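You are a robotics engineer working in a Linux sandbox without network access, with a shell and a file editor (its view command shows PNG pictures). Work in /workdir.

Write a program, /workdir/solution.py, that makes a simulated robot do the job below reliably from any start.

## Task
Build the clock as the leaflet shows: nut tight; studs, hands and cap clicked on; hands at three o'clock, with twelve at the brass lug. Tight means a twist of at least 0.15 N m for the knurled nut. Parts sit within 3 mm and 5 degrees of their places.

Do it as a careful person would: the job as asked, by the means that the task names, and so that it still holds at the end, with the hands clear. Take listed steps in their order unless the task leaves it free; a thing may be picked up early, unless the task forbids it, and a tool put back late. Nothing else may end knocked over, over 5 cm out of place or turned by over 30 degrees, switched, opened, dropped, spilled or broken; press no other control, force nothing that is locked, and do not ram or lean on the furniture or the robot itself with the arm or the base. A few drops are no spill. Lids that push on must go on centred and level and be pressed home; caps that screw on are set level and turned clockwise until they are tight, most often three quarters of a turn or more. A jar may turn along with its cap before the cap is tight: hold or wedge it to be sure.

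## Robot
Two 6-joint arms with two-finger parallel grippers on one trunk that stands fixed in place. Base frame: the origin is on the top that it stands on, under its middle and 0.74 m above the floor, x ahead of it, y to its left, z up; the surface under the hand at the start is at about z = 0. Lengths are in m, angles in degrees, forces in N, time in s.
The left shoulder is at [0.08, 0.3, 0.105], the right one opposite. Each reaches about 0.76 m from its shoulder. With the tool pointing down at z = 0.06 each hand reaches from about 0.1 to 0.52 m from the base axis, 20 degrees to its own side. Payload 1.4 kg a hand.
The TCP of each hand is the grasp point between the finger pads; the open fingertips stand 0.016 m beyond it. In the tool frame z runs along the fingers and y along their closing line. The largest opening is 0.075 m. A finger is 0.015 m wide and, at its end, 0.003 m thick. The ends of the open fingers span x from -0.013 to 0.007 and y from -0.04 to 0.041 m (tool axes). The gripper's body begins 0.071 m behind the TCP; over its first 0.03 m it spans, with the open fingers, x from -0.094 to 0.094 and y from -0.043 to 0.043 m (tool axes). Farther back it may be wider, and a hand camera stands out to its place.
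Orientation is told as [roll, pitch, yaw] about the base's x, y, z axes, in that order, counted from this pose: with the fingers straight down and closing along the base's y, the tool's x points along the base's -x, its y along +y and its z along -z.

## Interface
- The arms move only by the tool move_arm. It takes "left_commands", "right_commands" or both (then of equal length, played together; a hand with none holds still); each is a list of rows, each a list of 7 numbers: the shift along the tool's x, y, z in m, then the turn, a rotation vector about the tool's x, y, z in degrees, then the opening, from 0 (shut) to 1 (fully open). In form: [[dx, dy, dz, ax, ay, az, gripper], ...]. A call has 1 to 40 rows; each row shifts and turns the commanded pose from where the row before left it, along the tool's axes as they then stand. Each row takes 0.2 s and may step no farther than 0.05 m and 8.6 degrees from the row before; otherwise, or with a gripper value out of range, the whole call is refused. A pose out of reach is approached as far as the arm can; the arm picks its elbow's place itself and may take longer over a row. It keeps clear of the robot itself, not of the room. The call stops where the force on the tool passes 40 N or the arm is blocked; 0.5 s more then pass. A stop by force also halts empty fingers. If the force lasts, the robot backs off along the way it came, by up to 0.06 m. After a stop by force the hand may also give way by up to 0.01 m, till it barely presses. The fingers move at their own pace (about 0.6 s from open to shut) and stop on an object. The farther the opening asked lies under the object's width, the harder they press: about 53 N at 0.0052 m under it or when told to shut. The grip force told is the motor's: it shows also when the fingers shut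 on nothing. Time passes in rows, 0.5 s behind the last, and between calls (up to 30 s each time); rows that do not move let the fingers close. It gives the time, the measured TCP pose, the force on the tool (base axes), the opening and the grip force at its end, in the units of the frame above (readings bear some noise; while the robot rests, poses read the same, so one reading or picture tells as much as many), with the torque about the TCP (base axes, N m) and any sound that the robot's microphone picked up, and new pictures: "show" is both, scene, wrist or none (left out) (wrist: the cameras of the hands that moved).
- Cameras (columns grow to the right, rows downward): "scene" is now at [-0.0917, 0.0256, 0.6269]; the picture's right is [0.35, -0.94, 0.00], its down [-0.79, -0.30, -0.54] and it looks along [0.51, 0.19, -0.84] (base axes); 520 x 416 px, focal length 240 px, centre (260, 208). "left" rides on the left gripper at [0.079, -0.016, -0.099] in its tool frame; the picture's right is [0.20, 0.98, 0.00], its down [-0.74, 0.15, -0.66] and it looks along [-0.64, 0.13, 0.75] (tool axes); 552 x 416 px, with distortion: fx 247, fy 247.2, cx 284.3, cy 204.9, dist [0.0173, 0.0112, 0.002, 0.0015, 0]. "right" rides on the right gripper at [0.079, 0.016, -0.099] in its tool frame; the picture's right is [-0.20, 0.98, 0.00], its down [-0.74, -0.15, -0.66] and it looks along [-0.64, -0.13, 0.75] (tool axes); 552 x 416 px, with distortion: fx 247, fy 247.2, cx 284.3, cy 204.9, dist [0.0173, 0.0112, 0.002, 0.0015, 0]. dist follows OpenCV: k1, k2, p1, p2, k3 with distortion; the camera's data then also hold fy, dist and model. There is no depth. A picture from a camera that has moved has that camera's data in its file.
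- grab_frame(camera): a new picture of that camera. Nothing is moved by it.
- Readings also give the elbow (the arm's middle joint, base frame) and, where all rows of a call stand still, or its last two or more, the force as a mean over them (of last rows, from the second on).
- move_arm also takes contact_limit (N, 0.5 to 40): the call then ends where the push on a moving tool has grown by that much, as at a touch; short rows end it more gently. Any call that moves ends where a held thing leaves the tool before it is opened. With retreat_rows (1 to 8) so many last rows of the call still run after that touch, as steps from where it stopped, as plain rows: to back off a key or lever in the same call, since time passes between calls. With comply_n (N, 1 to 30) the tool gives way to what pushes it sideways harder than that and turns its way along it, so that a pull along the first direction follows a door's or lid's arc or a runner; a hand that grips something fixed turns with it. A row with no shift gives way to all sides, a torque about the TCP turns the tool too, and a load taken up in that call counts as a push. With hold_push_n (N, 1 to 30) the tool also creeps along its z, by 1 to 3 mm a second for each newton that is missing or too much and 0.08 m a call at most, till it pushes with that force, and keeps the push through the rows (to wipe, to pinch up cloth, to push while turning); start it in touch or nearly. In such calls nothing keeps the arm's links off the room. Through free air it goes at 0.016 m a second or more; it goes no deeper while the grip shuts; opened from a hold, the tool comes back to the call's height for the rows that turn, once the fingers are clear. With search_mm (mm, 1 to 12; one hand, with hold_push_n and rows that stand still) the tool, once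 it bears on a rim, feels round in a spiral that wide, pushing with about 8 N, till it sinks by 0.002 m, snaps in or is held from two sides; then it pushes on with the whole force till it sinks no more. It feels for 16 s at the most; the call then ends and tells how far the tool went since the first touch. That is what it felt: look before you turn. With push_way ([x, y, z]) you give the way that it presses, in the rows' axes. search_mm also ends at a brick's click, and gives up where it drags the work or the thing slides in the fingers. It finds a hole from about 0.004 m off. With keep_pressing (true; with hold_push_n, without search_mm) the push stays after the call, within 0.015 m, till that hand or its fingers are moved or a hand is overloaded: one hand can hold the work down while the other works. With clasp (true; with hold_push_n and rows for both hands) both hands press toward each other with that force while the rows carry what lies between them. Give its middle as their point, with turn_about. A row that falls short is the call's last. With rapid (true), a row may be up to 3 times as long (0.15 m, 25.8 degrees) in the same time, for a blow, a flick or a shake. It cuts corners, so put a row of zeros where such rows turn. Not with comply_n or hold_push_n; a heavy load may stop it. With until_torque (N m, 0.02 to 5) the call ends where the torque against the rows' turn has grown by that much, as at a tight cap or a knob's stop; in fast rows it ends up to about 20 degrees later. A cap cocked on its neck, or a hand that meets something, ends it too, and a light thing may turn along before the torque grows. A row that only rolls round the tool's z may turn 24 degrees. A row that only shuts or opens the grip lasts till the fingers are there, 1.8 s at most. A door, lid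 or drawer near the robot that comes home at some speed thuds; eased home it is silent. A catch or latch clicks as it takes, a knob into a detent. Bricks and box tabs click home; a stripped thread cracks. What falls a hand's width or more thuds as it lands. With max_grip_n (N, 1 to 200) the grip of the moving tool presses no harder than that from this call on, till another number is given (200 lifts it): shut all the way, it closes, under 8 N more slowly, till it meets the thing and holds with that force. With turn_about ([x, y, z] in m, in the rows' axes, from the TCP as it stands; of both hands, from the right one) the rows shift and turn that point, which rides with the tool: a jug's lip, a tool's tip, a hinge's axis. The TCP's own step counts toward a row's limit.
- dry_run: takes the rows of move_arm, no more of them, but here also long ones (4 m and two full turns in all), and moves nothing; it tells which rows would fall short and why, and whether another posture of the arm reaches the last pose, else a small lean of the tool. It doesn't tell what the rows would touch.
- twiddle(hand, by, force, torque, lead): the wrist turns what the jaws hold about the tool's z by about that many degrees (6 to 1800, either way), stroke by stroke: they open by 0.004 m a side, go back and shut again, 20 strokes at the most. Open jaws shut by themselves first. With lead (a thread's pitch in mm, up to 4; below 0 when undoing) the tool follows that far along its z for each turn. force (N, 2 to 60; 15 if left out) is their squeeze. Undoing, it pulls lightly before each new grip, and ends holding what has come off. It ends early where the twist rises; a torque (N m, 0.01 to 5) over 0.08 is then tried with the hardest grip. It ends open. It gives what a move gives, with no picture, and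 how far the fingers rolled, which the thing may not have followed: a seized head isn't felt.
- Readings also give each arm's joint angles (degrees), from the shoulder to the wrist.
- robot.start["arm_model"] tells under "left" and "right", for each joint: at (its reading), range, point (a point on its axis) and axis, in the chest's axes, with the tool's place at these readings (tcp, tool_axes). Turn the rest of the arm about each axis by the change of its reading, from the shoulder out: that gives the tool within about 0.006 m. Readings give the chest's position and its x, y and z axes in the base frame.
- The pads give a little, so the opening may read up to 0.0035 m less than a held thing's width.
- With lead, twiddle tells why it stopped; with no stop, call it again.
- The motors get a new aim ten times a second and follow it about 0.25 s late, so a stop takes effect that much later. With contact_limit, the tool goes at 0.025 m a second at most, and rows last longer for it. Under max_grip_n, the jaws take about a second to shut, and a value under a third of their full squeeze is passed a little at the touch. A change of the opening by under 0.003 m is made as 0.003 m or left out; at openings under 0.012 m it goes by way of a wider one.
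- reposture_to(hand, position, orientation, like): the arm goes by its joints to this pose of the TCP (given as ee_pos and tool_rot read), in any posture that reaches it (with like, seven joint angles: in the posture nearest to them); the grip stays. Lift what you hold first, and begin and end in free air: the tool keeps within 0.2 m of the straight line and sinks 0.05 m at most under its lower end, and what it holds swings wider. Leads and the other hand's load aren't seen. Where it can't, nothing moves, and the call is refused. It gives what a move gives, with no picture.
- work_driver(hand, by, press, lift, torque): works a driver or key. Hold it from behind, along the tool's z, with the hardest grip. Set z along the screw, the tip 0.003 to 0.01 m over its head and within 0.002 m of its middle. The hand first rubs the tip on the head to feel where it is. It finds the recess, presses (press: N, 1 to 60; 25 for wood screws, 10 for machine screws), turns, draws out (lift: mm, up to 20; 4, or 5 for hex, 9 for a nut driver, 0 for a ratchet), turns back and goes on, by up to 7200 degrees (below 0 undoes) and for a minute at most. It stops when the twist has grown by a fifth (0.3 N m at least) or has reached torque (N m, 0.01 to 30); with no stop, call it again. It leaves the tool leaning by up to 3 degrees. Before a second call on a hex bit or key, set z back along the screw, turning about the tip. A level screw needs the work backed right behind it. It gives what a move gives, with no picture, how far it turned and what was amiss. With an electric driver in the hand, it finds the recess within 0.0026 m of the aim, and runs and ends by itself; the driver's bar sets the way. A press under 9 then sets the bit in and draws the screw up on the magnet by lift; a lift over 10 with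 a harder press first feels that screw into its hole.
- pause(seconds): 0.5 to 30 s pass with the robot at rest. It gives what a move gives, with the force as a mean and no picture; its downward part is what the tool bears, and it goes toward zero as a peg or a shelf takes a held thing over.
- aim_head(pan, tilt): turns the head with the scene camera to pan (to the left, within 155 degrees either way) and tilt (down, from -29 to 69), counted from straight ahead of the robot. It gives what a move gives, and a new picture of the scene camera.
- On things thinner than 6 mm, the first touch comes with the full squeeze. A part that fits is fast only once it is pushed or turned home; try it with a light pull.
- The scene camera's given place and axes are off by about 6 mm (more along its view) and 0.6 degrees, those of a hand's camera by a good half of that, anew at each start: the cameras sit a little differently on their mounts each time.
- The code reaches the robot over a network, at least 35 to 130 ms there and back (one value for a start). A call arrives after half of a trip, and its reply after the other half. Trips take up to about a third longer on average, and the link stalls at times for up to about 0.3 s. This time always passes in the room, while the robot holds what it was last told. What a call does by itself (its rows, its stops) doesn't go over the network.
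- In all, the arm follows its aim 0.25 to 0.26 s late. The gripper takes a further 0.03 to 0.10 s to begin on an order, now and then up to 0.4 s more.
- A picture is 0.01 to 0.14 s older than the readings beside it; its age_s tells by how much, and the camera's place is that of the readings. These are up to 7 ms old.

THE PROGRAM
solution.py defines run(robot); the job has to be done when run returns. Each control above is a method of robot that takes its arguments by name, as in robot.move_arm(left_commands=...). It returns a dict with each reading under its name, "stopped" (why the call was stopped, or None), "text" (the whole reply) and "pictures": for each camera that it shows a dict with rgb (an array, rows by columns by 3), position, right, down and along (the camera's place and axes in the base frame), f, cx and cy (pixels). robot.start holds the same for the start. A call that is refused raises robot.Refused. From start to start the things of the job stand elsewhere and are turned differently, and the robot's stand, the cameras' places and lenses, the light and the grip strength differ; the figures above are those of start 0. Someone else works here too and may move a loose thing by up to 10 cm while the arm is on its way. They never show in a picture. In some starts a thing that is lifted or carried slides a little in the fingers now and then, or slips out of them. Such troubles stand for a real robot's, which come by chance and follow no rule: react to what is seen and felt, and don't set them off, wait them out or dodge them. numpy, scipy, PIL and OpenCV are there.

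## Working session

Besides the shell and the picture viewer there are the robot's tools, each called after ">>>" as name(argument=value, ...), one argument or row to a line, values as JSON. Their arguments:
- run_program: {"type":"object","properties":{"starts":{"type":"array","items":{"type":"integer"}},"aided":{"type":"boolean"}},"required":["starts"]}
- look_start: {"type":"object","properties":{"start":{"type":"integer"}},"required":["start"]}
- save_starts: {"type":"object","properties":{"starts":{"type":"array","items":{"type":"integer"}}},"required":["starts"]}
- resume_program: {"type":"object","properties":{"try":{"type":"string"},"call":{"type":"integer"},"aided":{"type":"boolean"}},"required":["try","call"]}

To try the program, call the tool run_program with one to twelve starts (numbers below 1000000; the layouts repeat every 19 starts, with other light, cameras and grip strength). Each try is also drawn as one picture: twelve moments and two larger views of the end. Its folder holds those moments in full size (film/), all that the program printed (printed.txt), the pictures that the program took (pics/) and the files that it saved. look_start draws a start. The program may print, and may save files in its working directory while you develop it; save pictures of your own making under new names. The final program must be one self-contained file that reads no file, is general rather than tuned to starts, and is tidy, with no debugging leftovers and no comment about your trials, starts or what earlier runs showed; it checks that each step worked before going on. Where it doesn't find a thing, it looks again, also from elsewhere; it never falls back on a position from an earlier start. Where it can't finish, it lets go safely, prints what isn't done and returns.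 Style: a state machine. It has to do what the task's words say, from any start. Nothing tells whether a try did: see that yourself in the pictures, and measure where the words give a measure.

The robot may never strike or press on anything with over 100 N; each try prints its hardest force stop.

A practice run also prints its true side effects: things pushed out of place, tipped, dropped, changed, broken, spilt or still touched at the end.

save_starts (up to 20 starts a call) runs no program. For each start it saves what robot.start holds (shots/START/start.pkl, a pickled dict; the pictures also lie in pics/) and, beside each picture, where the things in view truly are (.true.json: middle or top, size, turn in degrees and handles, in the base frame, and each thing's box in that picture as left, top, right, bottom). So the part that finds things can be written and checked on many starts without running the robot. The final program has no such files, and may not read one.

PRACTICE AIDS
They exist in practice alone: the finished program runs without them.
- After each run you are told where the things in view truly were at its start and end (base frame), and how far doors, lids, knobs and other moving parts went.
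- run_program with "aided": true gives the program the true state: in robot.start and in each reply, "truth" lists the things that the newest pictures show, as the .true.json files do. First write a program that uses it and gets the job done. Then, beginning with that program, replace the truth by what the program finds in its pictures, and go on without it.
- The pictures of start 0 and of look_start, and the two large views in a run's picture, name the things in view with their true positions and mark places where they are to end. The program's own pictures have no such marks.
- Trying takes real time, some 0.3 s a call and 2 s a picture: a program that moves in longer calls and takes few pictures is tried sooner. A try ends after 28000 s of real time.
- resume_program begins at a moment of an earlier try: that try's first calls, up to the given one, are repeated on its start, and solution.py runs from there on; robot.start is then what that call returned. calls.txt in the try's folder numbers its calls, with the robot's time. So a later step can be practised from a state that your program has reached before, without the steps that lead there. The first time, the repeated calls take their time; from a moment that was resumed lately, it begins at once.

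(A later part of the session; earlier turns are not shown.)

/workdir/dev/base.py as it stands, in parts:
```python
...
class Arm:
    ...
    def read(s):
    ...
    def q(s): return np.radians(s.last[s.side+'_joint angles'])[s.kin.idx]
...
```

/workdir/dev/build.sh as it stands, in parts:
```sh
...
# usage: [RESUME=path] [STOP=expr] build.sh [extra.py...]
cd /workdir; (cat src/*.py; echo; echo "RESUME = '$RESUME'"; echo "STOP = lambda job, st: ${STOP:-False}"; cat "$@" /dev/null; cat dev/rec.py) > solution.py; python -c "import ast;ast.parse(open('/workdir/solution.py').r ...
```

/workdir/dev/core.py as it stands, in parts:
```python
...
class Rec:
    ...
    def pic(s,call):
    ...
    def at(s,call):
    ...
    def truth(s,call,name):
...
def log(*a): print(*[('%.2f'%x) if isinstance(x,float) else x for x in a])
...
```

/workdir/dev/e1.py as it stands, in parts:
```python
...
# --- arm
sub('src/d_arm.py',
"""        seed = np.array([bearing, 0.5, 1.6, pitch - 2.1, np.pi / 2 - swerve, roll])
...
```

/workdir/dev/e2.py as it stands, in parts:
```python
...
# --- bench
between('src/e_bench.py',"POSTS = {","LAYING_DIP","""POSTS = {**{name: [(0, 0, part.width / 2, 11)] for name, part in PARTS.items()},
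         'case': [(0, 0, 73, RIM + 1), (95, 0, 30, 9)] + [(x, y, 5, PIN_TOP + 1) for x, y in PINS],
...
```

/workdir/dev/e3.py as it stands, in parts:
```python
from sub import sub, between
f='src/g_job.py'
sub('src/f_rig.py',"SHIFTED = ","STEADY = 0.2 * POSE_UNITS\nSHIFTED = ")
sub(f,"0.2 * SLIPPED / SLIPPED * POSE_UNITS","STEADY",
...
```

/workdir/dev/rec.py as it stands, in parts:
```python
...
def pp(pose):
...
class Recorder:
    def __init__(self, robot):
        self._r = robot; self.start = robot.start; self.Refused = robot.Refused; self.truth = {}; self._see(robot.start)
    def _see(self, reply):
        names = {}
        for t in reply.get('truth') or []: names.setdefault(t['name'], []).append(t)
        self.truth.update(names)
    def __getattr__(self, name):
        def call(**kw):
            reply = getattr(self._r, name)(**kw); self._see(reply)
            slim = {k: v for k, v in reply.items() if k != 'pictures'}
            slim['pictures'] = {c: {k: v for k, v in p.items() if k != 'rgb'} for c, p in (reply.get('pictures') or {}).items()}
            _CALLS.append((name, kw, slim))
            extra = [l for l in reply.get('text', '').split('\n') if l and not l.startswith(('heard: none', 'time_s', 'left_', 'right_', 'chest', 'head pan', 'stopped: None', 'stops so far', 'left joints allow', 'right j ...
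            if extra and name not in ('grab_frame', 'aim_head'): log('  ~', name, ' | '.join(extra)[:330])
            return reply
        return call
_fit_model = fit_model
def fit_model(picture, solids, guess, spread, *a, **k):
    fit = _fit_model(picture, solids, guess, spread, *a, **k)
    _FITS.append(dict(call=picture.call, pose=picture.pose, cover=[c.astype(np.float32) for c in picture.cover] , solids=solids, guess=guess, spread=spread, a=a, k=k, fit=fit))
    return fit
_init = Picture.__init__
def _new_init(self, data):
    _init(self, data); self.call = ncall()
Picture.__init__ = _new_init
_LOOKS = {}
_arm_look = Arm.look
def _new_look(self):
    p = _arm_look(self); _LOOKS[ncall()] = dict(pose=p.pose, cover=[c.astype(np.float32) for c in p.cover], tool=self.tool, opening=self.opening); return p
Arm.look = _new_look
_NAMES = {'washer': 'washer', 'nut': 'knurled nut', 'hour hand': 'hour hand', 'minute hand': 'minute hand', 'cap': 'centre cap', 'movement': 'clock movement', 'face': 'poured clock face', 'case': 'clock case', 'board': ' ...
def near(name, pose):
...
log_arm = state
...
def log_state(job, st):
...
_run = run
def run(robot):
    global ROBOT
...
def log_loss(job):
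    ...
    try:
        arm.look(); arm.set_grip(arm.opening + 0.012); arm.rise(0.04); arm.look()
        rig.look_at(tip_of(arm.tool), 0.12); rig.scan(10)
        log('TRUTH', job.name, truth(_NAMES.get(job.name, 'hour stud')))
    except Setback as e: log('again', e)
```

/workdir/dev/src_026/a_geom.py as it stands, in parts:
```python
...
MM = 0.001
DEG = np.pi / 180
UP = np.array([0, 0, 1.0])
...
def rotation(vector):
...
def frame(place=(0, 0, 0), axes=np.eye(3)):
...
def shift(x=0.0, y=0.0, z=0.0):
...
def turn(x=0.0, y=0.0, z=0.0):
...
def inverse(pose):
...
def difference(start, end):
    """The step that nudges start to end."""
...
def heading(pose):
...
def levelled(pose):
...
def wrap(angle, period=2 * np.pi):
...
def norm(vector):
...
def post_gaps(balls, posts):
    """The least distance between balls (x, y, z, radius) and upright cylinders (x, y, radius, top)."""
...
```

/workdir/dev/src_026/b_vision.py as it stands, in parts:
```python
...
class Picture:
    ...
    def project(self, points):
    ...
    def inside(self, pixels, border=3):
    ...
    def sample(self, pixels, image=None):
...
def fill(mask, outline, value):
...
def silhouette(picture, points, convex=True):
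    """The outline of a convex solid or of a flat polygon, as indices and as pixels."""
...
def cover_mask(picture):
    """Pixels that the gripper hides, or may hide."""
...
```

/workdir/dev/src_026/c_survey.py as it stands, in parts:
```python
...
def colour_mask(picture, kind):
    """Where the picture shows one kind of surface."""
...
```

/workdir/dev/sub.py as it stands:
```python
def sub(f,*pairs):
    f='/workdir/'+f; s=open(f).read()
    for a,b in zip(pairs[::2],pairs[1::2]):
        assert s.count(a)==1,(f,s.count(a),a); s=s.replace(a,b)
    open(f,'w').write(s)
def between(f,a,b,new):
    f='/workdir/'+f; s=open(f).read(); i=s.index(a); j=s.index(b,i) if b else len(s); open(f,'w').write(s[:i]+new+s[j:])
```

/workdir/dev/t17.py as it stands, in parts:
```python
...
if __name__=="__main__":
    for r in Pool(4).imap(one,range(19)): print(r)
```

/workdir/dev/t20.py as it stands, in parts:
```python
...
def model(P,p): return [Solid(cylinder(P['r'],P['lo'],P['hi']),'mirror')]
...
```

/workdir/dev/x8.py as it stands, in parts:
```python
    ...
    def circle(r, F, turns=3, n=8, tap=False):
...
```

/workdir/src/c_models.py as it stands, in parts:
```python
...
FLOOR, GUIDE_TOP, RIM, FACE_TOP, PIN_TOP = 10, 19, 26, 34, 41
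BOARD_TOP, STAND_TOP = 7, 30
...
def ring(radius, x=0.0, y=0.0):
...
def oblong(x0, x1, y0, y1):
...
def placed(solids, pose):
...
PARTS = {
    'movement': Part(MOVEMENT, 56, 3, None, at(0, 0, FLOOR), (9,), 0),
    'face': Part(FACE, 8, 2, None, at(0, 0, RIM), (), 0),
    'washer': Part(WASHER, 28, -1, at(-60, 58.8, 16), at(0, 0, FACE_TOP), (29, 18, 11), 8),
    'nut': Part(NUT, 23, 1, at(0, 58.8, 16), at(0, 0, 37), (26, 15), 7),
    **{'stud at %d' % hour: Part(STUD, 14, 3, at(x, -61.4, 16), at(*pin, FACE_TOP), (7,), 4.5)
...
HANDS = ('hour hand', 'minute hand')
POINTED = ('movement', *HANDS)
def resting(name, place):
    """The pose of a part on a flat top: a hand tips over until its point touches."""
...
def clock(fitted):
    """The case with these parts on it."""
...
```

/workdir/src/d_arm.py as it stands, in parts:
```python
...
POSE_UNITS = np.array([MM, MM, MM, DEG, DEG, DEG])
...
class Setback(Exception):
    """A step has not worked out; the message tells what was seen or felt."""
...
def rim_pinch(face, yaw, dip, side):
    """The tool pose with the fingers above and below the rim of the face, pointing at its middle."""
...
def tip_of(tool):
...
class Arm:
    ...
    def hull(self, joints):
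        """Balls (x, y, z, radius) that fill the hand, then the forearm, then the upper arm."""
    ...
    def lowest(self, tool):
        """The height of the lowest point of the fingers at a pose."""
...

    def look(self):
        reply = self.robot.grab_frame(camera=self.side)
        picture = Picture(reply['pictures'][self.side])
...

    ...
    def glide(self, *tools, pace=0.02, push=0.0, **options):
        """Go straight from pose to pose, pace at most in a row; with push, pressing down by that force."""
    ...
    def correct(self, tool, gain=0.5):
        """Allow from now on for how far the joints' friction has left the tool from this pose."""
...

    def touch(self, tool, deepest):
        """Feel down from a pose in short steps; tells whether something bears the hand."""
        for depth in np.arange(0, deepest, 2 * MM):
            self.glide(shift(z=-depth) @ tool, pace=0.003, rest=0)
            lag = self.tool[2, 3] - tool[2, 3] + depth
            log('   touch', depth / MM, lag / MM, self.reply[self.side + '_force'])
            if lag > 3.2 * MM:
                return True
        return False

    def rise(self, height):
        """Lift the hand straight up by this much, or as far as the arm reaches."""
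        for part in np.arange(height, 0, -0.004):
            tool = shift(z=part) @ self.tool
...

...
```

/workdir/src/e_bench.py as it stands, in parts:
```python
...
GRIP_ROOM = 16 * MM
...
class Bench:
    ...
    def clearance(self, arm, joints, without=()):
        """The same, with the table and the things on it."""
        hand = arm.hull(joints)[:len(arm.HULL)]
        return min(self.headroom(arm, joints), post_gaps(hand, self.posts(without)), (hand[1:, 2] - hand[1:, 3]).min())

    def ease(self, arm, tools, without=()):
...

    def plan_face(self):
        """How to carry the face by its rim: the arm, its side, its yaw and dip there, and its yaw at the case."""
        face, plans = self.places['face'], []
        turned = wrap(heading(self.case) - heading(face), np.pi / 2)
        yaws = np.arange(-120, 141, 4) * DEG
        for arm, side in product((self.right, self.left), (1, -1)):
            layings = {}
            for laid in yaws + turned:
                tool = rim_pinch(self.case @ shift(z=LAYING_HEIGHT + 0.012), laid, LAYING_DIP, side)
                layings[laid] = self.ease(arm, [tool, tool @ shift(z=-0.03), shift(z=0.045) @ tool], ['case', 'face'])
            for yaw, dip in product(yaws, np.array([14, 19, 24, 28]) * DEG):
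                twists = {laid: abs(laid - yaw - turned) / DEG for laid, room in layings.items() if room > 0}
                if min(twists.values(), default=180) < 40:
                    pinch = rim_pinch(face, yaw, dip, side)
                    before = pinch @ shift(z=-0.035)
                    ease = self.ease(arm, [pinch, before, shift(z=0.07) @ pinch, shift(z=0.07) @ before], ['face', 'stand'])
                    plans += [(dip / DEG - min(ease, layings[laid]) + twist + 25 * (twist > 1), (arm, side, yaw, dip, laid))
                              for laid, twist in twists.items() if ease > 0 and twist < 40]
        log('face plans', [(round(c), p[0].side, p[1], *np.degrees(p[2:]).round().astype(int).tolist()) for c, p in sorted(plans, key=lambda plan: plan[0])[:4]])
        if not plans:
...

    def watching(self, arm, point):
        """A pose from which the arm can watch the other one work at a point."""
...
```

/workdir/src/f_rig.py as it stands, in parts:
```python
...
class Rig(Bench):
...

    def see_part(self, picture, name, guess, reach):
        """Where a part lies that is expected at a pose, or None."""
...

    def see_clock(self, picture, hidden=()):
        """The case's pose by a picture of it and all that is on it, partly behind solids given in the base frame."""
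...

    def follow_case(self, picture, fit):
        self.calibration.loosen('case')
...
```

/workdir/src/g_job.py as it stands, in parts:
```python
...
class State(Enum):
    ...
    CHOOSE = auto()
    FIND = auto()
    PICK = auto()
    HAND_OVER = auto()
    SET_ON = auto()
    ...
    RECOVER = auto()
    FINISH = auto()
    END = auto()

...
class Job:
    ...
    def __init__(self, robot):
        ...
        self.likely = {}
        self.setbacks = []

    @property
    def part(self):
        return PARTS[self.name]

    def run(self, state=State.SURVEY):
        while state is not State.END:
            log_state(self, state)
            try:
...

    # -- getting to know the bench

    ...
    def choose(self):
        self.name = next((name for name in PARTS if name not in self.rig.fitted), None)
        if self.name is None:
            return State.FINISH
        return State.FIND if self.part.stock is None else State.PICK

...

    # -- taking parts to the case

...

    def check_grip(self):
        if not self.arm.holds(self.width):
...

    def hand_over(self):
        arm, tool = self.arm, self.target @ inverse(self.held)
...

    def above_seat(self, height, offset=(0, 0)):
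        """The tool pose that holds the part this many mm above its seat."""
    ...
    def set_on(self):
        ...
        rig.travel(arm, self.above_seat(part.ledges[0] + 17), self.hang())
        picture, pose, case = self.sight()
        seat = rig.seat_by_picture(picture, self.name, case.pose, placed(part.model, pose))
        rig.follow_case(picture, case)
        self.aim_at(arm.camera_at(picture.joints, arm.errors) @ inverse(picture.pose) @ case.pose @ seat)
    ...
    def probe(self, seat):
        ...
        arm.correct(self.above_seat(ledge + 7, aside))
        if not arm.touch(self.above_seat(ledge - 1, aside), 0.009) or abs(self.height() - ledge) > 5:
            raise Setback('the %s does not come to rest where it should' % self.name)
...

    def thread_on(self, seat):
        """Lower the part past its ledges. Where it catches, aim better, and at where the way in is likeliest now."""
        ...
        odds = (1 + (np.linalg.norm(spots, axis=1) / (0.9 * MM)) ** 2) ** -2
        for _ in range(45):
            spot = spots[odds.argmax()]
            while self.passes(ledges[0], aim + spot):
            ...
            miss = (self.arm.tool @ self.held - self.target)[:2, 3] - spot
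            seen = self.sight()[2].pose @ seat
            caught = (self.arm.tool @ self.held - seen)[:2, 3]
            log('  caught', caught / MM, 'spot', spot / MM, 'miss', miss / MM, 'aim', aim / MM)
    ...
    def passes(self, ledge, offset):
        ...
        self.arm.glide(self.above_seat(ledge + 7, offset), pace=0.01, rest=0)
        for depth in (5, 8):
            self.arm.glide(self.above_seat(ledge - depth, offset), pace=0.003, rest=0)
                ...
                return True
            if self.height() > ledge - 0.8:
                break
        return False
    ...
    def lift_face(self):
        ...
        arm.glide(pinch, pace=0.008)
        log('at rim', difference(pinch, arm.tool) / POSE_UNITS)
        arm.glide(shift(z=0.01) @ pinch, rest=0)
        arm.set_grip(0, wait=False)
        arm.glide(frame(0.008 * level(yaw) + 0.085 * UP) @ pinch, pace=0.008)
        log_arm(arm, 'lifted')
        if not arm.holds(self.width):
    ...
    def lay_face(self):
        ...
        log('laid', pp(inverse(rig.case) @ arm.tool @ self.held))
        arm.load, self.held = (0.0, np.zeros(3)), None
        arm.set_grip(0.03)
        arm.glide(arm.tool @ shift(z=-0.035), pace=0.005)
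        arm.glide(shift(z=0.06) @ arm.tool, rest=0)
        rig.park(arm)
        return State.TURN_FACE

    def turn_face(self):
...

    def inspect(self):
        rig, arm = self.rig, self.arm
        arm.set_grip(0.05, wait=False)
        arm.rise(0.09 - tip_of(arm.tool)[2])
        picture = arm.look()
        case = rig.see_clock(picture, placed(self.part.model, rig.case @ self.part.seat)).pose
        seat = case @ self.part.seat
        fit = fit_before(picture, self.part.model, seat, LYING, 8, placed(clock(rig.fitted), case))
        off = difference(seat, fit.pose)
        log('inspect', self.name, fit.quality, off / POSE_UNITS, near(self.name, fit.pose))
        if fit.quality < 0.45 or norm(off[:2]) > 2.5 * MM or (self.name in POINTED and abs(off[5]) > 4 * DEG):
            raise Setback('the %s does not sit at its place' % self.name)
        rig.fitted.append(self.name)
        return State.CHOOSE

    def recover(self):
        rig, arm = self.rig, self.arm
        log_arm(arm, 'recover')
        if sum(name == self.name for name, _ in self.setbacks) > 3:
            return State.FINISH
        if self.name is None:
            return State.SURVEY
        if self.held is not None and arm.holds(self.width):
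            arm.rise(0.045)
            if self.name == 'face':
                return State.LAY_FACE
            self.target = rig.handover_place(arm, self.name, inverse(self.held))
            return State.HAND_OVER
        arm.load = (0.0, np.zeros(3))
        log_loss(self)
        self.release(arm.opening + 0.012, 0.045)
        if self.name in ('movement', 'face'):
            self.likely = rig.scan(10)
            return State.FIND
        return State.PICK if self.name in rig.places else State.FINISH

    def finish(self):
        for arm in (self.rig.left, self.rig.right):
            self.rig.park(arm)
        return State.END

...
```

```bash
cd /workdir && cp -r src dev/src_027 && python - <<'E'
import sys; sys.path.insert(0,'/workdir/dev')
from sub import *
between('src/c_survey.py',"def colour_mask",None,'''def colour_mask(picture, kind):
    """Where the picture shows one kind of surface."""
    rgb = picture.rgb + 2
    red, blue, light = np.log(rgb[..., 0] / rgb[..., 1]), np.log(rgb[..., 2] / rgb[..., 1]), rgb.mean(2)
    masks = {'brown': (red > 0.06) & (blue < -0.25) & (light > 30),
             'blue': (blue - red > 0.25) & (red < -0.2),
             'black': (light < 62) & (abs(red) < 0.2) & (abs(blue + 0.1) < 0.25),
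             'white': (light > 85) & (abs(red - 0.01) < 0.085) & (blue > -0.22),
             'mirror': (abs(light - 62) < 30) & (abs(red - 0.02) < 0.11) & (abs(blue + 0.14) < 0.12),
             'brass': (abs(red - 0.22) < 0.24) & (blue < -0.62),
             'yellow': (abs(red - 0.18) < 0.15) & (blue < -0.8) & (light > 55),
             'red': red > 0.65}
    return masks[kind] & ~cover_mask(picture)


def find_outline(picture, kind, outline, height, headings=(0,), area=(0.1, 0.62, -0.42, 0.48), cell=3 * MM):
    """Scores and poses at which an outline (mm) at this height is filled and its surroundings are not; best first."""
    reach = int(np.abs(outline).max() * 1.42 * MM / cell) + 8
    xs, ys = (np.arange(low - reach * cell, high + reach * cell, cell) for low, high in (area[:2], area[2:]))
    pixels = picture.project(np.stack(np.meshgrid(xs, ys, [height * MM], indexing='ij'), -1)[:, :, 0])
    plan = picture.sample(pixels, colour_mask(picture, kind).astype(np.float32)) * picture.inside(pixels)
    scores = []
    for yaw in headings:
        inner = np.zeros((2 * reach + 1, 2 * reach + 1), np.uint8)
        fill(inner, (outline @ rotation((0, 0, yaw))[:2, :2].T * MM / cell)[:, ::-1] + reach, 1)
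        outer = cv2.dilate(inner, cv2.getStructuringElement(cv2.MORPH_ELLIPSE, (13, 13))) - inner
        scores.append(cv2.filter2D(plan, -1, inner / inner.sum() - outer / outer.sum())[reach:-reach, reach:-reach])
    best, found = np.max(scores, 0), []
    for _ in range(4):
        i, j = np.unravel_index(best.argmax(), best.shape)
        yaw = headings[np.argmax([score[i, j] for score in scores])]
        found.append((float(best[i, j]), shift(xs[i + reach], ys[j + reach]) @ turn(z=yaw)))
        cv2.circle(best, (int(j), int(i)), reach // 2, -1, -1)
    return found


def coverage(picture, solids, pose, hidden=()):
    """How much of what is in view of a model of one paint has that paint's colour."""
    mask = np.zeros((picture.height, picture.width), np.uint8)
    for value, group in ((1, placed(solids, pose)), (0, hidden)):
        for solid in group:
            fill(mask, silhouette(picture, solid.corners)[1], value)
    shown = (cv2.erode(mask, np.ones((3, 3), np.uint8)) > 0) & ~cover_mask(picture)
    return float(colour_mask(picture, solids[0].paint)[shown].sum() / max(shown.sum(), 30))


OUTLINES = {'case': ('brown', ring(73), 20, [0]),
            'board': ('brown', oblong(-90, 90, -81.5, 81.5), 7, np.arange(-180, 0, 3) * DEG),
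            'face': ('blue', ring(85), 36, [0]),
            'movement': ('black', oblong(-33, 33, -30, 30), 10, np.arange(0, 90, 15) * DEG),
            'leaflet': ('white', oblong(0, 30, -215, 215), 0, np.arange(-30, 31, 2) * DEG)}
''')
E
cd dev && cat > t29.py <<'E'
from core import *
import core, re
from multiprocessing import Pool
NM={'washer':'washer','nut':'knurled nut','stud at 3':'hour stud','hour hand':'hour hand','minute hand':'minute hand','cap':'centre cap'}
def plan_of(name):
    c=np.vstack([s.corners for s in PARTS[name].model]); return cv2.convexHull((c[:,:2]/MM).astype(np.float32))[:,0].astype(float), c[:,2].max()/MM
def one(d):
    r=Rec(os.path.basename(d)); out=[]
    for c in list(r.looks)[::2]:
        p=r.pic(c)
        for name,tn in NM.items():
            ts=r.truth(c,tn)
            loose=[t for t in ts if t['foot_top_z'][0]<0.02 and p.inside(p.project(np.array(t['centre'])),15) and not cover_mask(p)[tuple(p.project(np.array(t['centre'])).astype(int)[::-1])] and norm(np.array(t['centre'])-p.pose[:3,3])<0.32]
            if not loose: continue
            t=loose[0]; o,h=plan_of(name); x,y=t['centre'][:2]
            f=find_outline(p,PARTS[name].model[0].paint,o,t['foot_top_z'][0]/MM+0.7*h,np.arange(0,360,10)*DEG if name in HANDS else [0],(x-.12,x+.12,y-.12,y+.12),1.5*MM)
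            tol=0.04 if name in HANDS else 0.015
            good=[s for s,q in f if norm(q[:2,3]-(x,y))<tol]; bad=[(s,q) for s,q in f if all(norm(q[:2,3]-u['centre'][:2])>tol for u in ts)]
            out.append((name,'table' if t['foot_top_z'][0]<0.005 else 'peg',max(good,default=0),max([s for s,q in bad],default=0),d[-7:],c))
    return out
if __name__=='__main__':
    res=sum(Pool(4).map(one,sorted(glob.glob('/workdir/runs/027_*'))),[])
    pickle.dump(res,open('/tmp/res.pkl','wb'))
    for name in NM:
        for w in ('table','peg'):
            a=np.array([x[2:4] for x in res if x[:2]==(name,w)])
            if len(a): print(name,w,len(a),'true',np.percentile(a[:,0],[2,10,50,90]).round(2),'false',np.percentile(a[:,1],[50,90,98]).round(2),'wins',(a[:,0]>a[:,1]).mean().round(2))
E
time python t29.py
```

```text
washer table 10 true [0.59 0.63 0.78 0.81] false [0.22 0.48 0.59] wins 1.0
washer peg 64 true [0.   0.   0.   0.78] false [0.42 0.59 0.67] wins 0.34
nut table 6 true [0.73 0.74 0.8  0.83] false [0.59 0.72 0.74] wins 1.0
nut peg 86 true [0.   0.57 0.72 0.77] false [0.66 0.71 0.77] wins 0.67
stud at 3 table 8 true [0.61 0.62 0.85 0.86] false [0.01 0.13 0.22] wins 1.0
stud at 3 peg 123 true [0.   0.62 0.8  0.85] false [0.65 0.72 0.82] wins 0.85
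hour hand table 1 true [0.84 0.84 0.84 0.84] false [0.07 0.07 0.07] wins 1.0
hour hand peg 163 true [0.44 0.69 0.84 0.87] false [0.24 0.39 0.41] wins 0.98
minute hand table 7 true [0.46 0.58 0.72 0.78] false [0.1  0.11 0.12] wins 1.0
minute hand peg 86 true [0.27 0.5  0.78 0.83] false [0.11 0.13 0.69] wins 0.99
cap table 15 true [0.38 0.39 0.88 0.92] false [0.29 0.75 0.76] wins 0.93
cap peg 96 true [0.07 0.53 0.83 0.89] false [0.23 0.73 0.88] wins 0.95
real	0m29.126s
user	0m52.917s
sys	0m0.963s
```

```bash
cd /workdir && python - <<'E'
import re,glob,collections
P=collections.defaultdict(list); Q=collections.defaultdict(list)
for d in sorted(glob.glob('runs/027_*')):
    cur=None
    for l in open(d+'/log.txt'):
        if '=====' in l:
            if cur: P[cur].append(n)
            cur=' '.join(l.split()[3:-1])[:4] if 'SET_ON' in l else None; n=0; nm=' '.join(l.split()[3:-1])[:4]
        if ' caught ' in l: n+=1
        m=re.search(r'in hand ([\d.]+) ([\d.]+)',l)
        if m and n==0: Q[nm].append(float(m[1]))
for k,v in P.items(): print(k,sorted(v), 'steady q', __import__('numpy').percentile(Q[k],[5,25,50,90]).round(2))
E
grep -h -e "SLID" -B1 runs/027_*/log.txt | cut -c1-150; grep -h "inspect" runs/027_*/log.txt | awk '{print $3,$4,$5,$6}' | sed 's/\[.*//; s/ at [0-9]*//; s/ hand//' | sort | awk '{a[$1]=a[$1]" "$2} END{for(k in a) print k,a[k]}'
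```

```text
move [0, 0, 1, 1, 2, 2, 4, 4, 7, 9, 13, 15] steady q [0.72 0.76 0.8  0.89]
wash [0, 0, 0, 1, 1, 1, 1, 2, 2, 2, 45] steady q [0.28 0.42 0.5  0.64]
nut [0, 0, 0, 0, 0, 0] steady q [0.61 0.66 0.68 0.78]
stud [1, 1, 1, 1, 1, 1, 1, 1, 1, 1, 1, 1, 1, 1, 2, 2, 2, 2, 2, 2, 2, 3, 3, 9] steady q [0.74 0.83 0.96 1.  ]
hour [0, 2, 2, 3, 3, 3] steady q [0.79 0.84 0.88 0.94]
minu [0, 1, 1, 1, 2, 2] steady q [0.95 0.98 1.   1.  ]
cap [1, 1, 2, 4, 4, 6] steady q [0.62 0.66 0.73 0.86]
[176] in hand 0.75 0.95 36 [-0.86 -0.11 -0.62  0.02  4.62  0.02] T<[286. 149.  83.] -35.0 0 [80. 86.]>
[176]   SLID
--
[300] in hand 0.77 1.00 13 [ 0.7  -0.14  1.81  0.01 -6.91  0.04] T<[355. 154.  47.] -10.0 1 [41. 52.]>
[300]   SLID
--
[375] in hand 0.52 0.84 39 [ 1.05 -0.12 -1.33  0.04 -0.76  0.08] T<[335. 150.  46.] -51.0 1 [44. 48.]>
[375]   SLID
--
[81] in hand 0.74 0.90 411 [-0.16 -0.09  0.93  0.32  0.9   0.23] T<[333. 100.  45.] -90.0 0 [19. 72.]>
[81]   SLID
--
[60] in hand 0.76 0.92 372 [-0.59  0.01  1.69  0.6   0.52  0.17] T<[334. 150.  63.] -91.0 1 [36. 90.]>
[60]   SLID
--
[177] in hand 0.71 0.88 35 [-1.39  0.06  2.8  -0.   -2.35 -0.01] T<[337. 148.  80.] -25.0 0 [77. 83.]>
[177]   SLID
--
[363] in hand 0.81 0.97 9 [ 1.95  0.16 -0.79 -0.02 -5.24 -0.  ] T<[274. 155.  47.] -60.0 0 [41. 52.]>
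[363]   SLID
--
[198] in hand 0.44 0.72 39 [ 0.05 -0.2   0.85  0.03 -7.53  0.02] T<[342. 105.  65.] 32.0 1 [63. 66.]>
[198]   SLID
--
[276] in hand 0.69 0.85 33 [-0.78 -0.12 -0.44  0.02  4.1   0.02] T<[337. 100.  80.] 24.0 0 [77. 83.]>
[276]   SLID
--
[469] in hand 0.83 1.00 12 [ 0.81  0.14 -2.09 -0.02  0.42 -0.02] T<[338.  39.  47.] -54.0 0 [41. 52.]>
[469]   SLID
--
[95] in hand 0.77 0.92 383 [-0.58  0.03  1.58  0.8   0.19  0.15] T<[334. 148.  65.] -91.0 1 [38. 92.]>
[95]   SLID
--
[188] in hand 0.52 0.82 39 [ 0.88 -0.04 -1.36  0.02  1.02 -0.01] T<[339. 145.  81.] -52.0 1 [79. 82.]>
[188]   SLID
--
[206] in hand 0.59 0.79 48 [ 1.22 -0.03 -2.25 -0.02  0.73 -0.04] T<[288.  46.  81.] -48.0 0 [79. 82.]>
[206]   SLID
--
[94] in hand 0.71 0.90 381 [-0.56  0.01  1.83  0.41  0.73  0.12] T<[283. 101.  46.] -90.0 0 [19. 72.]>
[94]   SLID
--
[177] in hand 0.51 0.70 40 [ 0.28 -0.14 -0.31  0.03 -2.59  0.03] T<[286. 100.  77.] -154.0 0 [75. 78.]>
[177]   SLID
--
[180] in hand 0.47 0.75 40 [-0.22 -0.1   0.79  0.02 -6.24 -0.01] T<[293. 105.  65.] -154.0 2 [62. 67.]>
[180]   SLID
--
[190] in hand 0.38 0.74 42 [ 0.35  0.28 -0.91 -0.03  5.83 -0.03] T<[287. 102.  47.] -153.0 8 [43. 51.]>
[190]   SLID
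--
[237] in hand 0.64 0.83 34 [-0.67 -0.12 -0.71  0.03  4.34  0.01] T<[287. 102.  82.] -49.0 0 [79. 85.]>
[237]   SLID
--
[362] in hand 0.81 1.00 11 [ 1.78  0.08  0.08 -0.01 -5.64 -0.01] T<[353. 102.  47.] -61.0 1 [41. 52.]>
[362]   SLID
--
[62] in hand 0.72 0.88 403 [-0.71 -0.05  2.08  0.33  0.49  0.11] T<[332. 149.  62.] -90.0 0 [35. 89.]>
[62]   SLID
--
[322] in hand 0.70 0.87 15 [ 0.2  -0.07  0.25  0.01  0.24  0.02] T<[403. 152.  47.] -60.0 0 [41. 52.]>
[322]   SLID
--
[474] in hand 0.79 0.97 33 [-0.74  0.09  1.35 -0.    0.14 -0.04] T<[338. 131.  79.] -91.0 0 [75. 82.]>
[474]   SLID
cap  0.87 0.89 0.92 0.98 0.99 1.00
washer  0.33 0.38 0.44 0.44 0.50 0.53 0.55 0.57 0.58 0.61
nut  0.66 0.68 0.71 0.73 0.75 0.76
movement  0.85 0.86 0.87 0.87 0.87 0.87 0.88 0.88 0.89 0.90 0.91 0.91
hour  0.86 0.86 0.88 0.89 0.89 0.91
stud  0.66 0.69 0.69 0.70 0.71 0.72 0.74 0.76 0.76 0.76 0.79 0.79 0.79 0.80 0.81 0.82 0.82 0.82 0.82 0.83 0.84 0.85 0.85 0.85
minute  0.94 0.96 0.97 0.97 0.98 0.99
```

```bash
cd /workdir/dev && cat > t30.py <<'E'
from core import *
import re,collections
R=collections.defaultdict(list)
for d in sorted(glob.glob('/workdir/runs/027_*')):
    r=Rec(os.path.basename(d)); L=open(d+'/log.txt').read(); prev=None
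    for m in re.finditer(r'\[(\d+)\] (?:inspect ([a-z 0-9]+?) [01]\.\d|face lies)',L):
        c=int(m[1]); name=m[2]
        if name=='movement': continue
        p=r.pic(c); f=r.at(c)[-1]
        if name is None: case=f['fit'].pose@inverse(PARTS['face'].seat); nxt='washer'
        else:
            case=f['guess']@inverse(PARTS[name].seat); R[name[:4]+'+'].append(coverage(p,PARTS[name].model,f['guess'])); names=list(PARTS); nxt=(names+[None])[names.index(name)+1]
        if nxt: R[nxt[:4]+'-'].append(coverage(p,PARTS[nxt].model,case@PARTS[nxt].seat))
for k in sorted(R): print(k,np.round(sorted(R[k]),2))
E
python t30.py
```

```text
cap+ [0.92 0.93 0.94 0.94 0.95 0.95]
cap- [0.01 0.01 0.02 0.02 0.02 0.03]
hour+ [0.83 0.84 0.84 0.85 0.85 0.85]
hour- [0.1  0.12 0.12 0.12 0.13 0.14]
minu+ [0.94 0.96 0.96 0.96 0.97 0.97]
minu- [0. 0. 0. 0. 0. 0.]
nut+ [0.76 0.76 0.77 0.77 0.78 0.79]
nut- [0.04 0.04 0.06 0.09 0.09 0.09 0.1  0.1  0.11 0.11]
stud+ [0.63 0.63 0.65 0.66 0.67 0.67 0.67 0.67 0.68 0.68 0.71 0.72 0.72 0.72 0.73 0.73 0.75 0.75 0.75 0.76 0.76 0.78 0.78 0.82]
stud- [0.   0.   0.   0.   0.   0.   0.   0.05 0.06 0.06 0.07 0.07 0.08 0.08 0.09 0.09 0.1  0.12 0.15 0.16 0.19 0.19 0.19 0.2 ]
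wash+ [0.67 0.68 0.69 0.7  0.7  0.7  0.7  0.71 0.71 0.71]
wash- [0.14 0.15 0.19 0.19 0.2  0.21 0.21 0.22 0.22 0.23 0.27]
```

```bash
cd /workdir && python - <<'E'
import sys; sys.path.insert(0,'/workdir/dev')
from sub import *
between('src/c_survey.py',"def coverage","OUTLINES",'''def coverage(picture, solids, pose):
    """How much of what is in view of a model of one paint has that paint's colour."""
    mask = np.zeros((picture.height, picture.width), np.uint8)
    for solid in placed(solids, pose):
        fill(mask, silhouette(picture, solid.corners)[1], 1)
    shown = (cv2.erode(mask, np.ones((3, 3), np.uint8)) > 0) & ~cover_mask(picture)
    return float(colour_mask(picture, solids[0].paint)[shown].sum() / max(shown.sum(), 30))


def find_part(picture, name, ground, around, radius):
    """Scores and poses at which a small part may lie on a flat top at this height."""
    model = PARTS[name].model
    corners = np.vstack([solid.corners for solid in model]) / MM
    outline = cv2.convexHull(corners[:, :2].astype(np.float32))[:, 0]
    headings = np.arange(0, 360, 10) * DEG if name in HANDS else [0]
    area = (np.array([-radius, radius]) + around[:2, None]).ravel()
    found = find_outline(picture, model[0].paint, outline, ground / MM + 0.7 * corners[:, 2].max(), headings, area,
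                         1.5 * MM)
    return [(score, resting(name, shift(z=ground) @ pose)) for score, pose in found]


''')
between('src/d_arm.py',"    def touch(self","    def rise",'''    def touch(self, tool, deepest):
        """Feel down from a pose in short steps until the hand stalls; tells whether something bears it."""
        heights = []
        for depth in np.arange(0, deepest, 2 * MM):
            self.glide(shift(z=-depth) @ tool, pace=0.003, rest=0)
            stalled = sum(height - self.tool[2, 3] < 0.7 * MM for height in heights)
            heights.append(self.tool[2, 3])
            log('   touch', depth / MM, (self.tool[2, 3] - tool[2, 3] + depth) / MM, self.reply[self.side + '_force'])
            if stalled and 2 * stalled + self.borne > 6.5:
                return True
        return False

''')
sub('src/d_arm.py',"""    def look(self):
""","""    @property
    def borne(self):
        \"\"\"The upward force on the hand.\"\"\"
        return self.reply[self.side + '_force'][2]

    def look(self):
""")
sub('src/e_bench.py',
"""        \"\"\"The same, with the table and the things on it.\"\"\"
        hand = arm.hull(joints)[:len(arm.HULL)]
        return min(self.headroom(arm, joints), post_gaps(hand, self.posts(without)), (hand[1:, 2] - hand[1:, 3]).min())
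""","""        \"\"\"The same, with the table, the things on it, and the other kit that lies beyond the face's stand.\"\"\"
        hand = arm.hull(joints)[:len(arm.HULL)]
        floor = np.clip(hand[:, 1] + hand[:, 3] - self.places['stand'][1, 3] - 0.1, 0, 0.025)
        return min(self.headroom(arm, joints), post_gaps(hand, self.posts(without)),
                   (hand[:, 2] - hand[:, 3] - floor)[1:].min())
""")
between('src/e_bench.py',"    def plan_face","    def watching",'''    def plan_face(self):
        """How to carry the face by its rim: the arm, its side, its yaw and dip there, and its yaw at the case."""
        face, plans = self.places['face'], []
        turned = wrap(heading(self.case) - heading(face), np.pi / 2)
        for arm, side, yaw in product((self.right, self.left), (1, -1), np.arange(-120, 141, 3) * DEG):
            laying = rim_pinch(self.case @ shift(z=LAYING_HEIGHT + 0.012), yaw + turned, LAYING_DIP, side)
            room = self.ease(arm, [laying, laying @ shift(z=-0.03), shift(z=0.045) @ laying], ['case', 'face'])
            for dip in np.array([14, 19, 24, 28, 33, 38]) * DEG if room > 0 else ():
                pinch = rim_pinch(face, yaw, dip, side)
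                tools = [shift(z=up) @ pinch @ shift(z=-back) for up in (0, 0.07) for back in (0, 0.035)]
                ease = min(room, self.ease(arm, tools, ['face', 'stand']))
                if ease > 0:
                    plans.append((dip / DEG - ease, (arm, side, yaw, dip, yaw + turned)))
        log('face plans', [(round(c), p[0].side, p[1], *np.degrees(p[2:]).round().astype(int).tolist()) for c, p in sorted(plans, key=lambda plan: plan[0])[:4]])
        if not plans:
            raise Setback('no hand can carry the face to the case')
        return min(plans, key=lambda plan: plan[0])[1]

''')
between('src/f_rig.py',"    def see_part","    def see_clock",'''    def see_part(self, picture, name, guess, reach, least=0.42):
        """Where a part lies that is expected at a pose, or None."""
        scenery = placed(self.scenery(), frame((guess - self.places.get(name, guess))[:3, 3]))
        fit = fit_before(picture, PARTS[name].model, guess, LYING, reach, scenery)
        log('see', name, fit.quality, fit.count, difference(guess, fit.pose) / POSE_UNITS, near(name, fit.pose))
        if fit.quality < least or fit.count < 8:
            return None
        turned = heading(fit.pose) - heading(guess) if name in POINTED else 0.0
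        return frame((*fit.pose[:2, 3], guess[2, 3])) @ turn(z=turned) @ frame(axes=guess[:3, :3])

    def look_at(self, point, height, turned=0.0):
        """A picture of a place by the nearer hand that can show it, or None."""
        for arm in sorted((self.left, self.right), key=lambda arm: norm(point - arm.pivots[0]) + 0.1 * (arm is self.right)):
            tool = self.viewpoint(arm, point, height, turned, 0.01)
            if tool is not None:
                return self.view(arm, tool)
        return None

    def spot(self, picture, name, around, radius):
        """Where a picture shows the colour and outline of a small part, away from the other things; best first."""
        posts = self.posts([name, 'board', 'face', *['case'] * ('face' in self.fitted)])
        found = [(score, pose) for ground in np.array([0, BOARD_TOP, FACE_TOP]) * MM
                 for score, pose in find_part(picture, name, ground, around, radius)
                 if score > 0.33 and self.ground(pose[:3, 3]) == ground and post_gaps(np.c_[[pose[:3, 3]], 0], posts) > 0]
        log('spot', name, [(round(score, 2), *(pose[:3, 3] / MM).round().tolist()) for score, pose in found], near(name, frame(around)))
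        return [pose for _, pose in sorted(found, key=lambda each: -each[0])]

    def search(self, name, around):
        """Where a small part lies, by views of the place where it was last and then of the whole bench; or None."""
        views = [(around, 0), (around, 75 * DEG), (around, -75 * DEG)]
        views += [(np.array([x, y, 0]), 0) for y in (0, 0.2, -0.2, 0.4) for x in (0.22, 0.42)]
        for point, turned in views:
            picture = self.look_at(point, 0.13, turned)
            for guess in self.spot(picture, name, point, 0.15)[:2] if picture else ():
                close = self.look_at(guess[:3, 3], guess[2, 3] + 0.06)
                for closer in self.spot(close, name, guess[:3, 3], 0.02)[:1] if close else ():
                    self.places.pop(name, None)
                    place = self.see_part(close, name, closer, 8)
                    if place is not None and coverage(close, PARTS[name].model, place) > 0.45:
                        return place
        return None

''')
sub('src/f_rig.py',"""    def follow_case(""","""    def see_seated(self, picture, name):
        \"\"\"How a part on the clock is shifted and turned from its seat; None if the picture does not show it there.\"\"\"
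        part = PARTS[name]
        others = [each for each in self.fitted if each != name]
        case = self.see_clock(picture, placed(part.model, self.case @ part.seat)).pose
        seat = case @ part.seat
        fit = fit_before(picture, part.model, seat, LYING, 8, placed(clock(others), case))
        covered = fit.quality if name == 'movement' else coverage(picture, part.model, seat)
        log('inspect', name, fit.quality, covered, difference(seat, fit.pose) / POSE_UNITS, near(name, fit.pose))
        if covered < 0.45:
            return None
        return difference(seat, fit.pose) * (fit.quality > 0.6)

    def follow_case(""")

f='src/g_job.py'
sub(f,"    FIND = auto()\n","    FIND = auto()\n    SEARCH = auto()\n","    FINISH = auto()\n","    GIVE_UP = auto()\n    FINISH = auto()\n")
between(f,"    def __init__(self, robot)","    # -- getting to know",'''    def __init__(self, robot):
        self.robot, self.rig = robot, Rig(robot)
        self.likely = {}
        self.name = None
        self.arm = self.rig.left
        self.held = None
        self.width = 0.0
        self.whereabouts = None
        self.target = None
        self.setbacks = []

    @property
    def part(self):
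        return PARTS[self.name]

    def run(self, state=State.SURVEY):
        while state is not State.END:
            log_state(self, state)
            try:
                state = getattr(self, state.name.lower())()
            except (Setback, self.robot.Refused) as setback:
                log('SETBACK', self.name, setback)
                self.setbacks.append(str(setback))
                state = {State.GIVE_UP: State.FINISH, State.FINISH: State.END}.get(state, State.RECOVER)
        missing = [name for name in PARTS if name not in self.rig.fitted]
        if missing:
            print('Not done: %s. Not fitted: %s.' % (self.setbacks[-1], ', '.join(missing)))
        else:
            print('The clock is built.')

''')
sub(f,"""        if self.name is None:
            return State.FINISH
        return State.FIND if""","""        self.setbacks = []
        if self.name is None:
            return State.FINISH
        return State.FIND if""")
between(f,"    # -- taking parts to the case","    def check_grip",'''    def search(self):
        """Look for a small part that has gone astray: on its seat, on its peg, then all round."""
        rig, name = self.rig, self.name
        if norm((self.whereabouts - rig.case[:3, 3])[:2]) < 0.1:
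            self.target, self.arm = rig.case @ self.part.seat, rig.left
            if rig.see_seated(rig.look_at(self.target[:3, 3], 0.1), name) is not None:
                return {'washer': State.INSPECT, 'nut': State.TIGHTEN}.get(name, State.PRESS)
        stock = rig.places['board'] @ self.part.stock
        if norm((self.whereabouts - stock[:3, 3])[:2]) < 0.03:
            picture = rig.look_at(stock[:3, 3], 0.075)
            rig.places[name] = stock
            if rig.see_part(picture, name, stock, 14, 0.55) is not None:
                return State.PICK
        place = rig.search(name, self.whereabouts * [1, 1, 0])
        if place is None:
            raise Setback('the %s is not to be found' % name)
        rig.places[name] = place
        return State.PICK

    # -- taking parts to the case

    def pick(self):
        rig, name, place = self.rig, self.name, self.rig.places[self.name]
        self.whereabouts, ground = place[:3, 3], rig.ground(place[:3, 3])
        arm, grasp, self.target = rig.plan_pick(name)
        by_spindle = name == 'movement' and self.target is not None
        self.arm, self.width = arm, (9.5 if by_spindle else self.part.width) * MM

        def see(picture, guess, reach):
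            found = rig.see_part(picture, name, guess, reach)
            if found is None:
                raise Setback('the %s is not where it lay' % name)
            return found

        rig.park(rig.other(arm))
        arm.set_grip(self.width + GRIP_ROOM + 0.003 * (name == 'movement'), wait=False)
        rig.travel(arm, shift(z=0.05 if name == 'movement' else 0.035) @ place @ grasp)
        picture = arm.look()
        board = rig.see_board(picture) if ground == BOARD_TOP * MM else None
        expected = place if board is None else levelled(board @ inverse(rig.places['board']) @ place)
        place = see(picture, expected, 35 if board is None else 14)
        if norm((place - expected)[:2, 3]) > 0.02 or abs(difference(expected, place)[5]) > 10 * DEG:
            rig.places[name] = frame((*place[:2, 3], rig.places[name][2, 3]), place[:3, :3])
            raise Setback('the %s has been moved' % name)
        arm.glide(shift(z=0.012) @ place @ grasp, pace=0.01, rest=0)
        arm.correct(shift(z=0.012) @ place @ grasp)
        ground += (place - rig.places[name])[2, 3]
        if not by_spindle and arm.touch(shift(z=ground + 0.004 - arm.lowest(place @ grasp)) @ place @ grasp, 0.024):
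            log('  ground off', (arm.lowest(arm.tool) - ground) / MM)
            place = see(arm.look(), shift(z=arm.lowest(arm.tool) - ground + 0.5 * MM) @ place, 16)
        arm.lower(place @ grasp, (4,))
        self.held = inverse(arm.tool) @ see(arm.look(), place, 6)
        self.held[1, 3] = 0
        arm.set_grip(0)
        log_arm(arm, 'grip')
        if not arm.holds(self.width):
            raise Setback('the fingers did not close on the %s' % name)
        gripped = rig.see_part(arm.look(), name, arm.tool @ self.held, 6, 0.8 if name == 'cap' else 0.6)
        if gripped is not None:
            self.held = inverse(arm.tool) @ gripped
        log('held', pp(self.held))
        del rig.places[name]
        arm.glide(shift(z=0.02) @ arm.tool, pace=0.008, rest=0)
        return State.SET_ON if self.target is None else State.HAND_OVER

''')
between(f,"    def hand_over","    def above_seat",'''    def put_down(self, place):
        arm, tool = self.arm, place @ inverse(self.held)
        self.rig.travel(arm, shift(z=0.014) @ tool, self.hang())
        arm.correct(shift(z=0.014) @ tool)
        self.check_grip()
        arm.touch(shift(z=0.002) @ tool, 0.022)
        log_arm(arm, 'put')
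        self.release(arm.opening + 0.018, 0.045)

    def hand_over(self):
        self.put_down(self.target)
        self.rig.places[self.name] = resting(self.name, self.target)
        return State.PICK

    def sight(self):
        """Look at the held part and the clock together: the picture, the clock's fit, and whether the part slid."""
        self.check_grip()
        picture = self.arm.look()
        case = self.rig.see_clock(picture, placed(self.part.model, self.arm.tool @ self.held))
        return picture, case, self.check_hold(picture, placed(clock(self.rig.fitted), case.pose))

    def check_hold(self, picture, scenery):
        """See whether the part has slid in the fingers, and if so, where to."""
        tool, model = self.arm.tool, placed(self.part.model, self.held)
        steady = fit_before(picture, model, tool, STEADY, 0, scenery)
        fits = [fit_before(picture, model, tool @ turn(y=pitch * DEG), SLIPPED, 12, scenery) for pitch in (0, -7, 7)]
        fit = max(fits, key=lambda each: each.quality + 0.05 * (each is fits[0]))
        log('in hand', steady.quality, fit.quality, fit.count, difference(tool, fit.pose) / POSE_UNITS, near(self.name, fit.pose @ self.held))
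        slid = fit.quality > max(0.65, steady.quality + 0.15)
        if slid:
            log('  SLID')
            self.held = inverse(tool) @ fit.pose @ self.held
        return slid

    def pin_down(self, picture, ledge):
        """The part rests on a ledge: so it is where its line of sight meets that height."""
        pose = self.arm.tool @ self.held
        ray = pose[:3, 3] - picture.pose[:3, 3]
        self.held = inverse(self.arm.tool) @ frame(ray * (ledge - self.height()) * MM / ray[2]) @ pose
        log('  held', pp(self.held))

''')
sub(f,"""        picture, pose, case = self.sight()
        seat = rig.seat_by_picture(picture, self.name, case.pose, placed(part.model, pose))
""","""        picture, case, _ = self.sight()
        seat = rig.seat_by_picture(picture, self.name, case.pose, placed(part.model, arm.tool @ self.held))
""")
between(f,"        if not arm.touch(self.above_seat(ledge - 1, aside)","    def thread_on",'''        if not arm.touch(self.above_seat(ledge - 1, aside), 0.014) or abs(self.height() - ledge) > 6:
            raise Setback('the %s does not come to rest where it should' % self.name)
        log('  probed', self.height() - ledge)
        picture, case, _ = self.sight()
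        self.aim_at(case.pose @ seat)
        self.pin_down(picture, ledge)

''')
sub(f,"        for _ in range(45):\n","        for _ in range(14 if self.part.probe else 30):\n",
"""            seen = self.sight()[2].pose @ seat
""","""            picture, case, slid = self.sight()
            if slid and self.part.probe:
                self.pin_down(picture, ledges[0])
            seen = case.pose @ seat
""",
"for depth in (5, 8):","for depth in (5, 8, 11):",
"            if self.height() > ledge - 0.8:\n","            if self.height() > ledge - 0.8 and self.arm.borne > 2:\n")
sub(f,"""        log('at rim', difference(pinch, arm.tool) / POSE_UNITS)
""","""        log('at rim', difference(pinch, arm.tool) / POSE_UNITS)
        if norm(difference(pinch, arm.tool)[:3]) > 0.008:
            arm.glide(pinch @ shift(z=-0.035), pace=0.008)
            raise Setback('the fingers do not get to the rim of the face')
""","""        arm.load, self.held = (0.0, np.zeros(3)), None
        arm.set_grip(0.03)
        arm.glide(arm.tool @ shift(z=-0.035), pace=0.005)
        arm.glide(shift(z=0.06) @ arm.tool, rest=0)
        rig.park(arm)
        return State.TURN_FACE
""","""        self.release_face()
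        rig.park(arm)
        return State.TURN_FACE

    def release_face(self):
        arm = self.arm
        arm.load, self.held = (0.0, np.zeros(3)), None
        arm.set_grip(0.03)
        arm.glide(arm.tool @ shift(z=-0.035), pace=0.005)
        arm.rise(0.06)
""")
between(f,"    def inspect(self)","def run(robot)",'''    def inspect(self):
        rig, arm = self.rig, self.arm
        arm.set_grip(0.05, wait=False)
        arm.rise(0.09 - tip_of(arm.tool)[2])
        for turned in (None, 60, -60):
            picture = arm.look() if turned is None else rig.look_at(self.target[:3, 3], 0.1, turned * DEG)
            off = rig.see_seated(picture, self.name)
            if off is not None and norm(off[:2]) < 2.5 * MM and abs(off[5]) * (self.name in POINTED) < 4 * DEG:
                rig.fitted.append(self.name)
                return State.CHOOSE
        raise Setback('the %s does not sit at its place' % self.name)

    # -- when things go wrong

    def recover(self):
        rig, arm, name = self.rig, self.arm, self.name
        log_arm(arm, 'recover')
        if len(self.setbacks) > 6:
            return State.GIVE_UP
        if name is None:
            return State.SURVEY
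        if self.held is not None and arm.holds(self.width):
            rig.places.pop(name, None)
            arm.rise(0.045)
            if name == 'face':
                return State.LAY_FACE
            self.target = rig.handover_place(arm, name, inverse(self.held))
            return State.SET_ON if self.target is None else State.HAND_OVER
        if name not in rig.places:
            self.whereabouts = tip_of(arm.tool)
        arm.load = (0.0, np.zeros(3))
        log_loss(self)
        self.release(max(arm.opening, self.width) + 0.012, 0.045)
        if self.part.stock is not None:
            return State.SEARCH
        self.likely = rig.scan(10)
        return State.FIND

    def give_up(self):
        """Put down what is held, and leave the clock as it is."""
        rig, arm = self.rig, self.arm
        if self.held is None or not arm.holds(self.width):
            self.release(max(arm.opening, self.width) + 0.012, 0.045)
        elif self.name == 'face':
            tool = frame(rig.places['stand'][:3, 3] + STAND_TOP * MM * UP - (arm.tool @ self.held)[:3, 3]) @ arm.tool
            rig.travel(arm, shift(z=0.03) @ tool, 0.04)
            arm.touch(shift(z=0.02) @ tool, 0.03)
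            self.release_face()
        else:
            arm.rise(0.045)
            self.put_down(frame(next(rig.free_spots(self.name)), (arm.tool @ self.held)[:3, :3]))
        return State.FINISH

    def finish(self):
        for arm in (self.rig.left, self.rig.right):
            self.rig.park(arm)
        return State.END


''')
sub('dev/rec.py',"""        arm.look(); arm.set_grip(arm.opening + 0.012); arm.rise(0.04); arm.look()
        rig.look_at(tip_of(arm.tool), 0.12); rig.scan(10)
""","        arm.look()\n")
E
cd dev && sed -i 's/^    for r in Pool(4).imap(one,range(19)): print(r)/    for r in Pool(4).imap(one,range(19)): print(r[:260])/' t17.py && timeout 500 python t17.py | grep -A0 "face plans" | cut -c1-120
```

```text
     ["face plans [(11, 'right', -1, 90, 24, 89), (12, 'right', 1, 114, 24, 113), (13, 'right', -1, 93, 24, 92), (13, 'r
--
     ["face plans [(15, 'right', -1, 54, 24, 46), (16, 'right', -1, 54, 28, 46), (16, 'right', -1, 57, 24, 49), (17, 'ri
--
     ["face plans [(13, 'right', -1, 54, 19, 43), (16, 'right', 1, 99, 28, 88), (17, 'right', 1, 54, 28, 43), (18, 'righ
--
     ["face plans [(9, 'right', 1, 75, 14, 64), (10, 'right', 1, 72, 14, 61), (11, 'right', 1, 75, 19, 64), (11, 'right'
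--
     ["face plans [(15, 'right', -1, 54, 24, 54), (15, 'right', -1, 54, 28, 54), (16, 'right', -1, 57, 19, 57), (17, 'ri
--
     ["face plans [(9, 'right', -1, 84, 24, 83), (10, 'right', -1, 81, 19, 80), (11, 'right', -1, 84, 19, 83), (11, 'rig
--
     ["face plans [(19, 'right', 1, 39, 24, 29), (19, 'right', 1, 36, 24, 26), (19, 'right', 1, 39, 28, 29), (19, 'right
--
     ["face plans [(23, 'right', -1, 102, 24, 90), (25, 'right', -1, 102, 28, 90), (26, 'right', 1, 90, 38, 78), (27, 'r
--
     ["face plans [(14, 'right', -1, 93, 28, 94), (16, 'right', -1, 96, 24, 97), (16, 'right', -1, 90, 28, 91), (16, 'ri
--
     ["face plans [(12, 'right', -1, 60, 19, 70), (15, 'right', -1, 60, 24, 70), (16, 'right', -1, 57, 24, 67), (16, 'ri
--
     ["face plans [(-1, 'right', 1, 57, 14, 72), (1, 'right', 1, 60, 14, 75), (3, 'right', 1, 54, 14, 69), (4, 'right', 
--
     ["face plans [(3, 'right', 1, 24, 14, 33), (6, 'right', 1, 27, 14, 36), (8, 'right', -1, 42, 19, 51), (10, 'right',
--
     ["face plans [(14, 'right', -1, 72, 28, 52), (14, 'right', -1, 75, 24, 55), (15, 'right', -1, 99, 28, 79), (15, 'ri
--
     ["face plans [(17, 'right', 1, 39, 28, 28), (18, 'right', 1, 42, 28, 31), (18, 'right', 1, 93, 33, 82), (19, 'right
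--
     ["face plans [(10, 'right', -1, 57, 19, 72), (13, 'right', -1, 78, 28, 93), (13, 'right', -1, 81, 28, 96), (13, 'ri
--
     ["face plans [(14, 'right', -1, 78, 28, 91), (15, 'right', -1, 81, 28, 94), (16, 'right', -1, 84, 28, 97), (17, 'ri
--
     ["face plans [(19, 'right', 1, 93, 28, 64), (20, 'right', 1, 90, 28, 61), (20, 'right', 1, 87, 28, 58), (21, 'right
--
     ["face plans [(13, 'right', -1, 96, 24, 84), (13, 'right', -1, 96, 28, 84), (13, 'right', -1, 93, 28, 81), (15, 'ri
--
     ["face plans [(16, 'right', 1, 114, 28, 88), (18, 'right', 1, 111, 28, 85), (19, 'right', -1, 87, 24, 61), (19, 'ri
```

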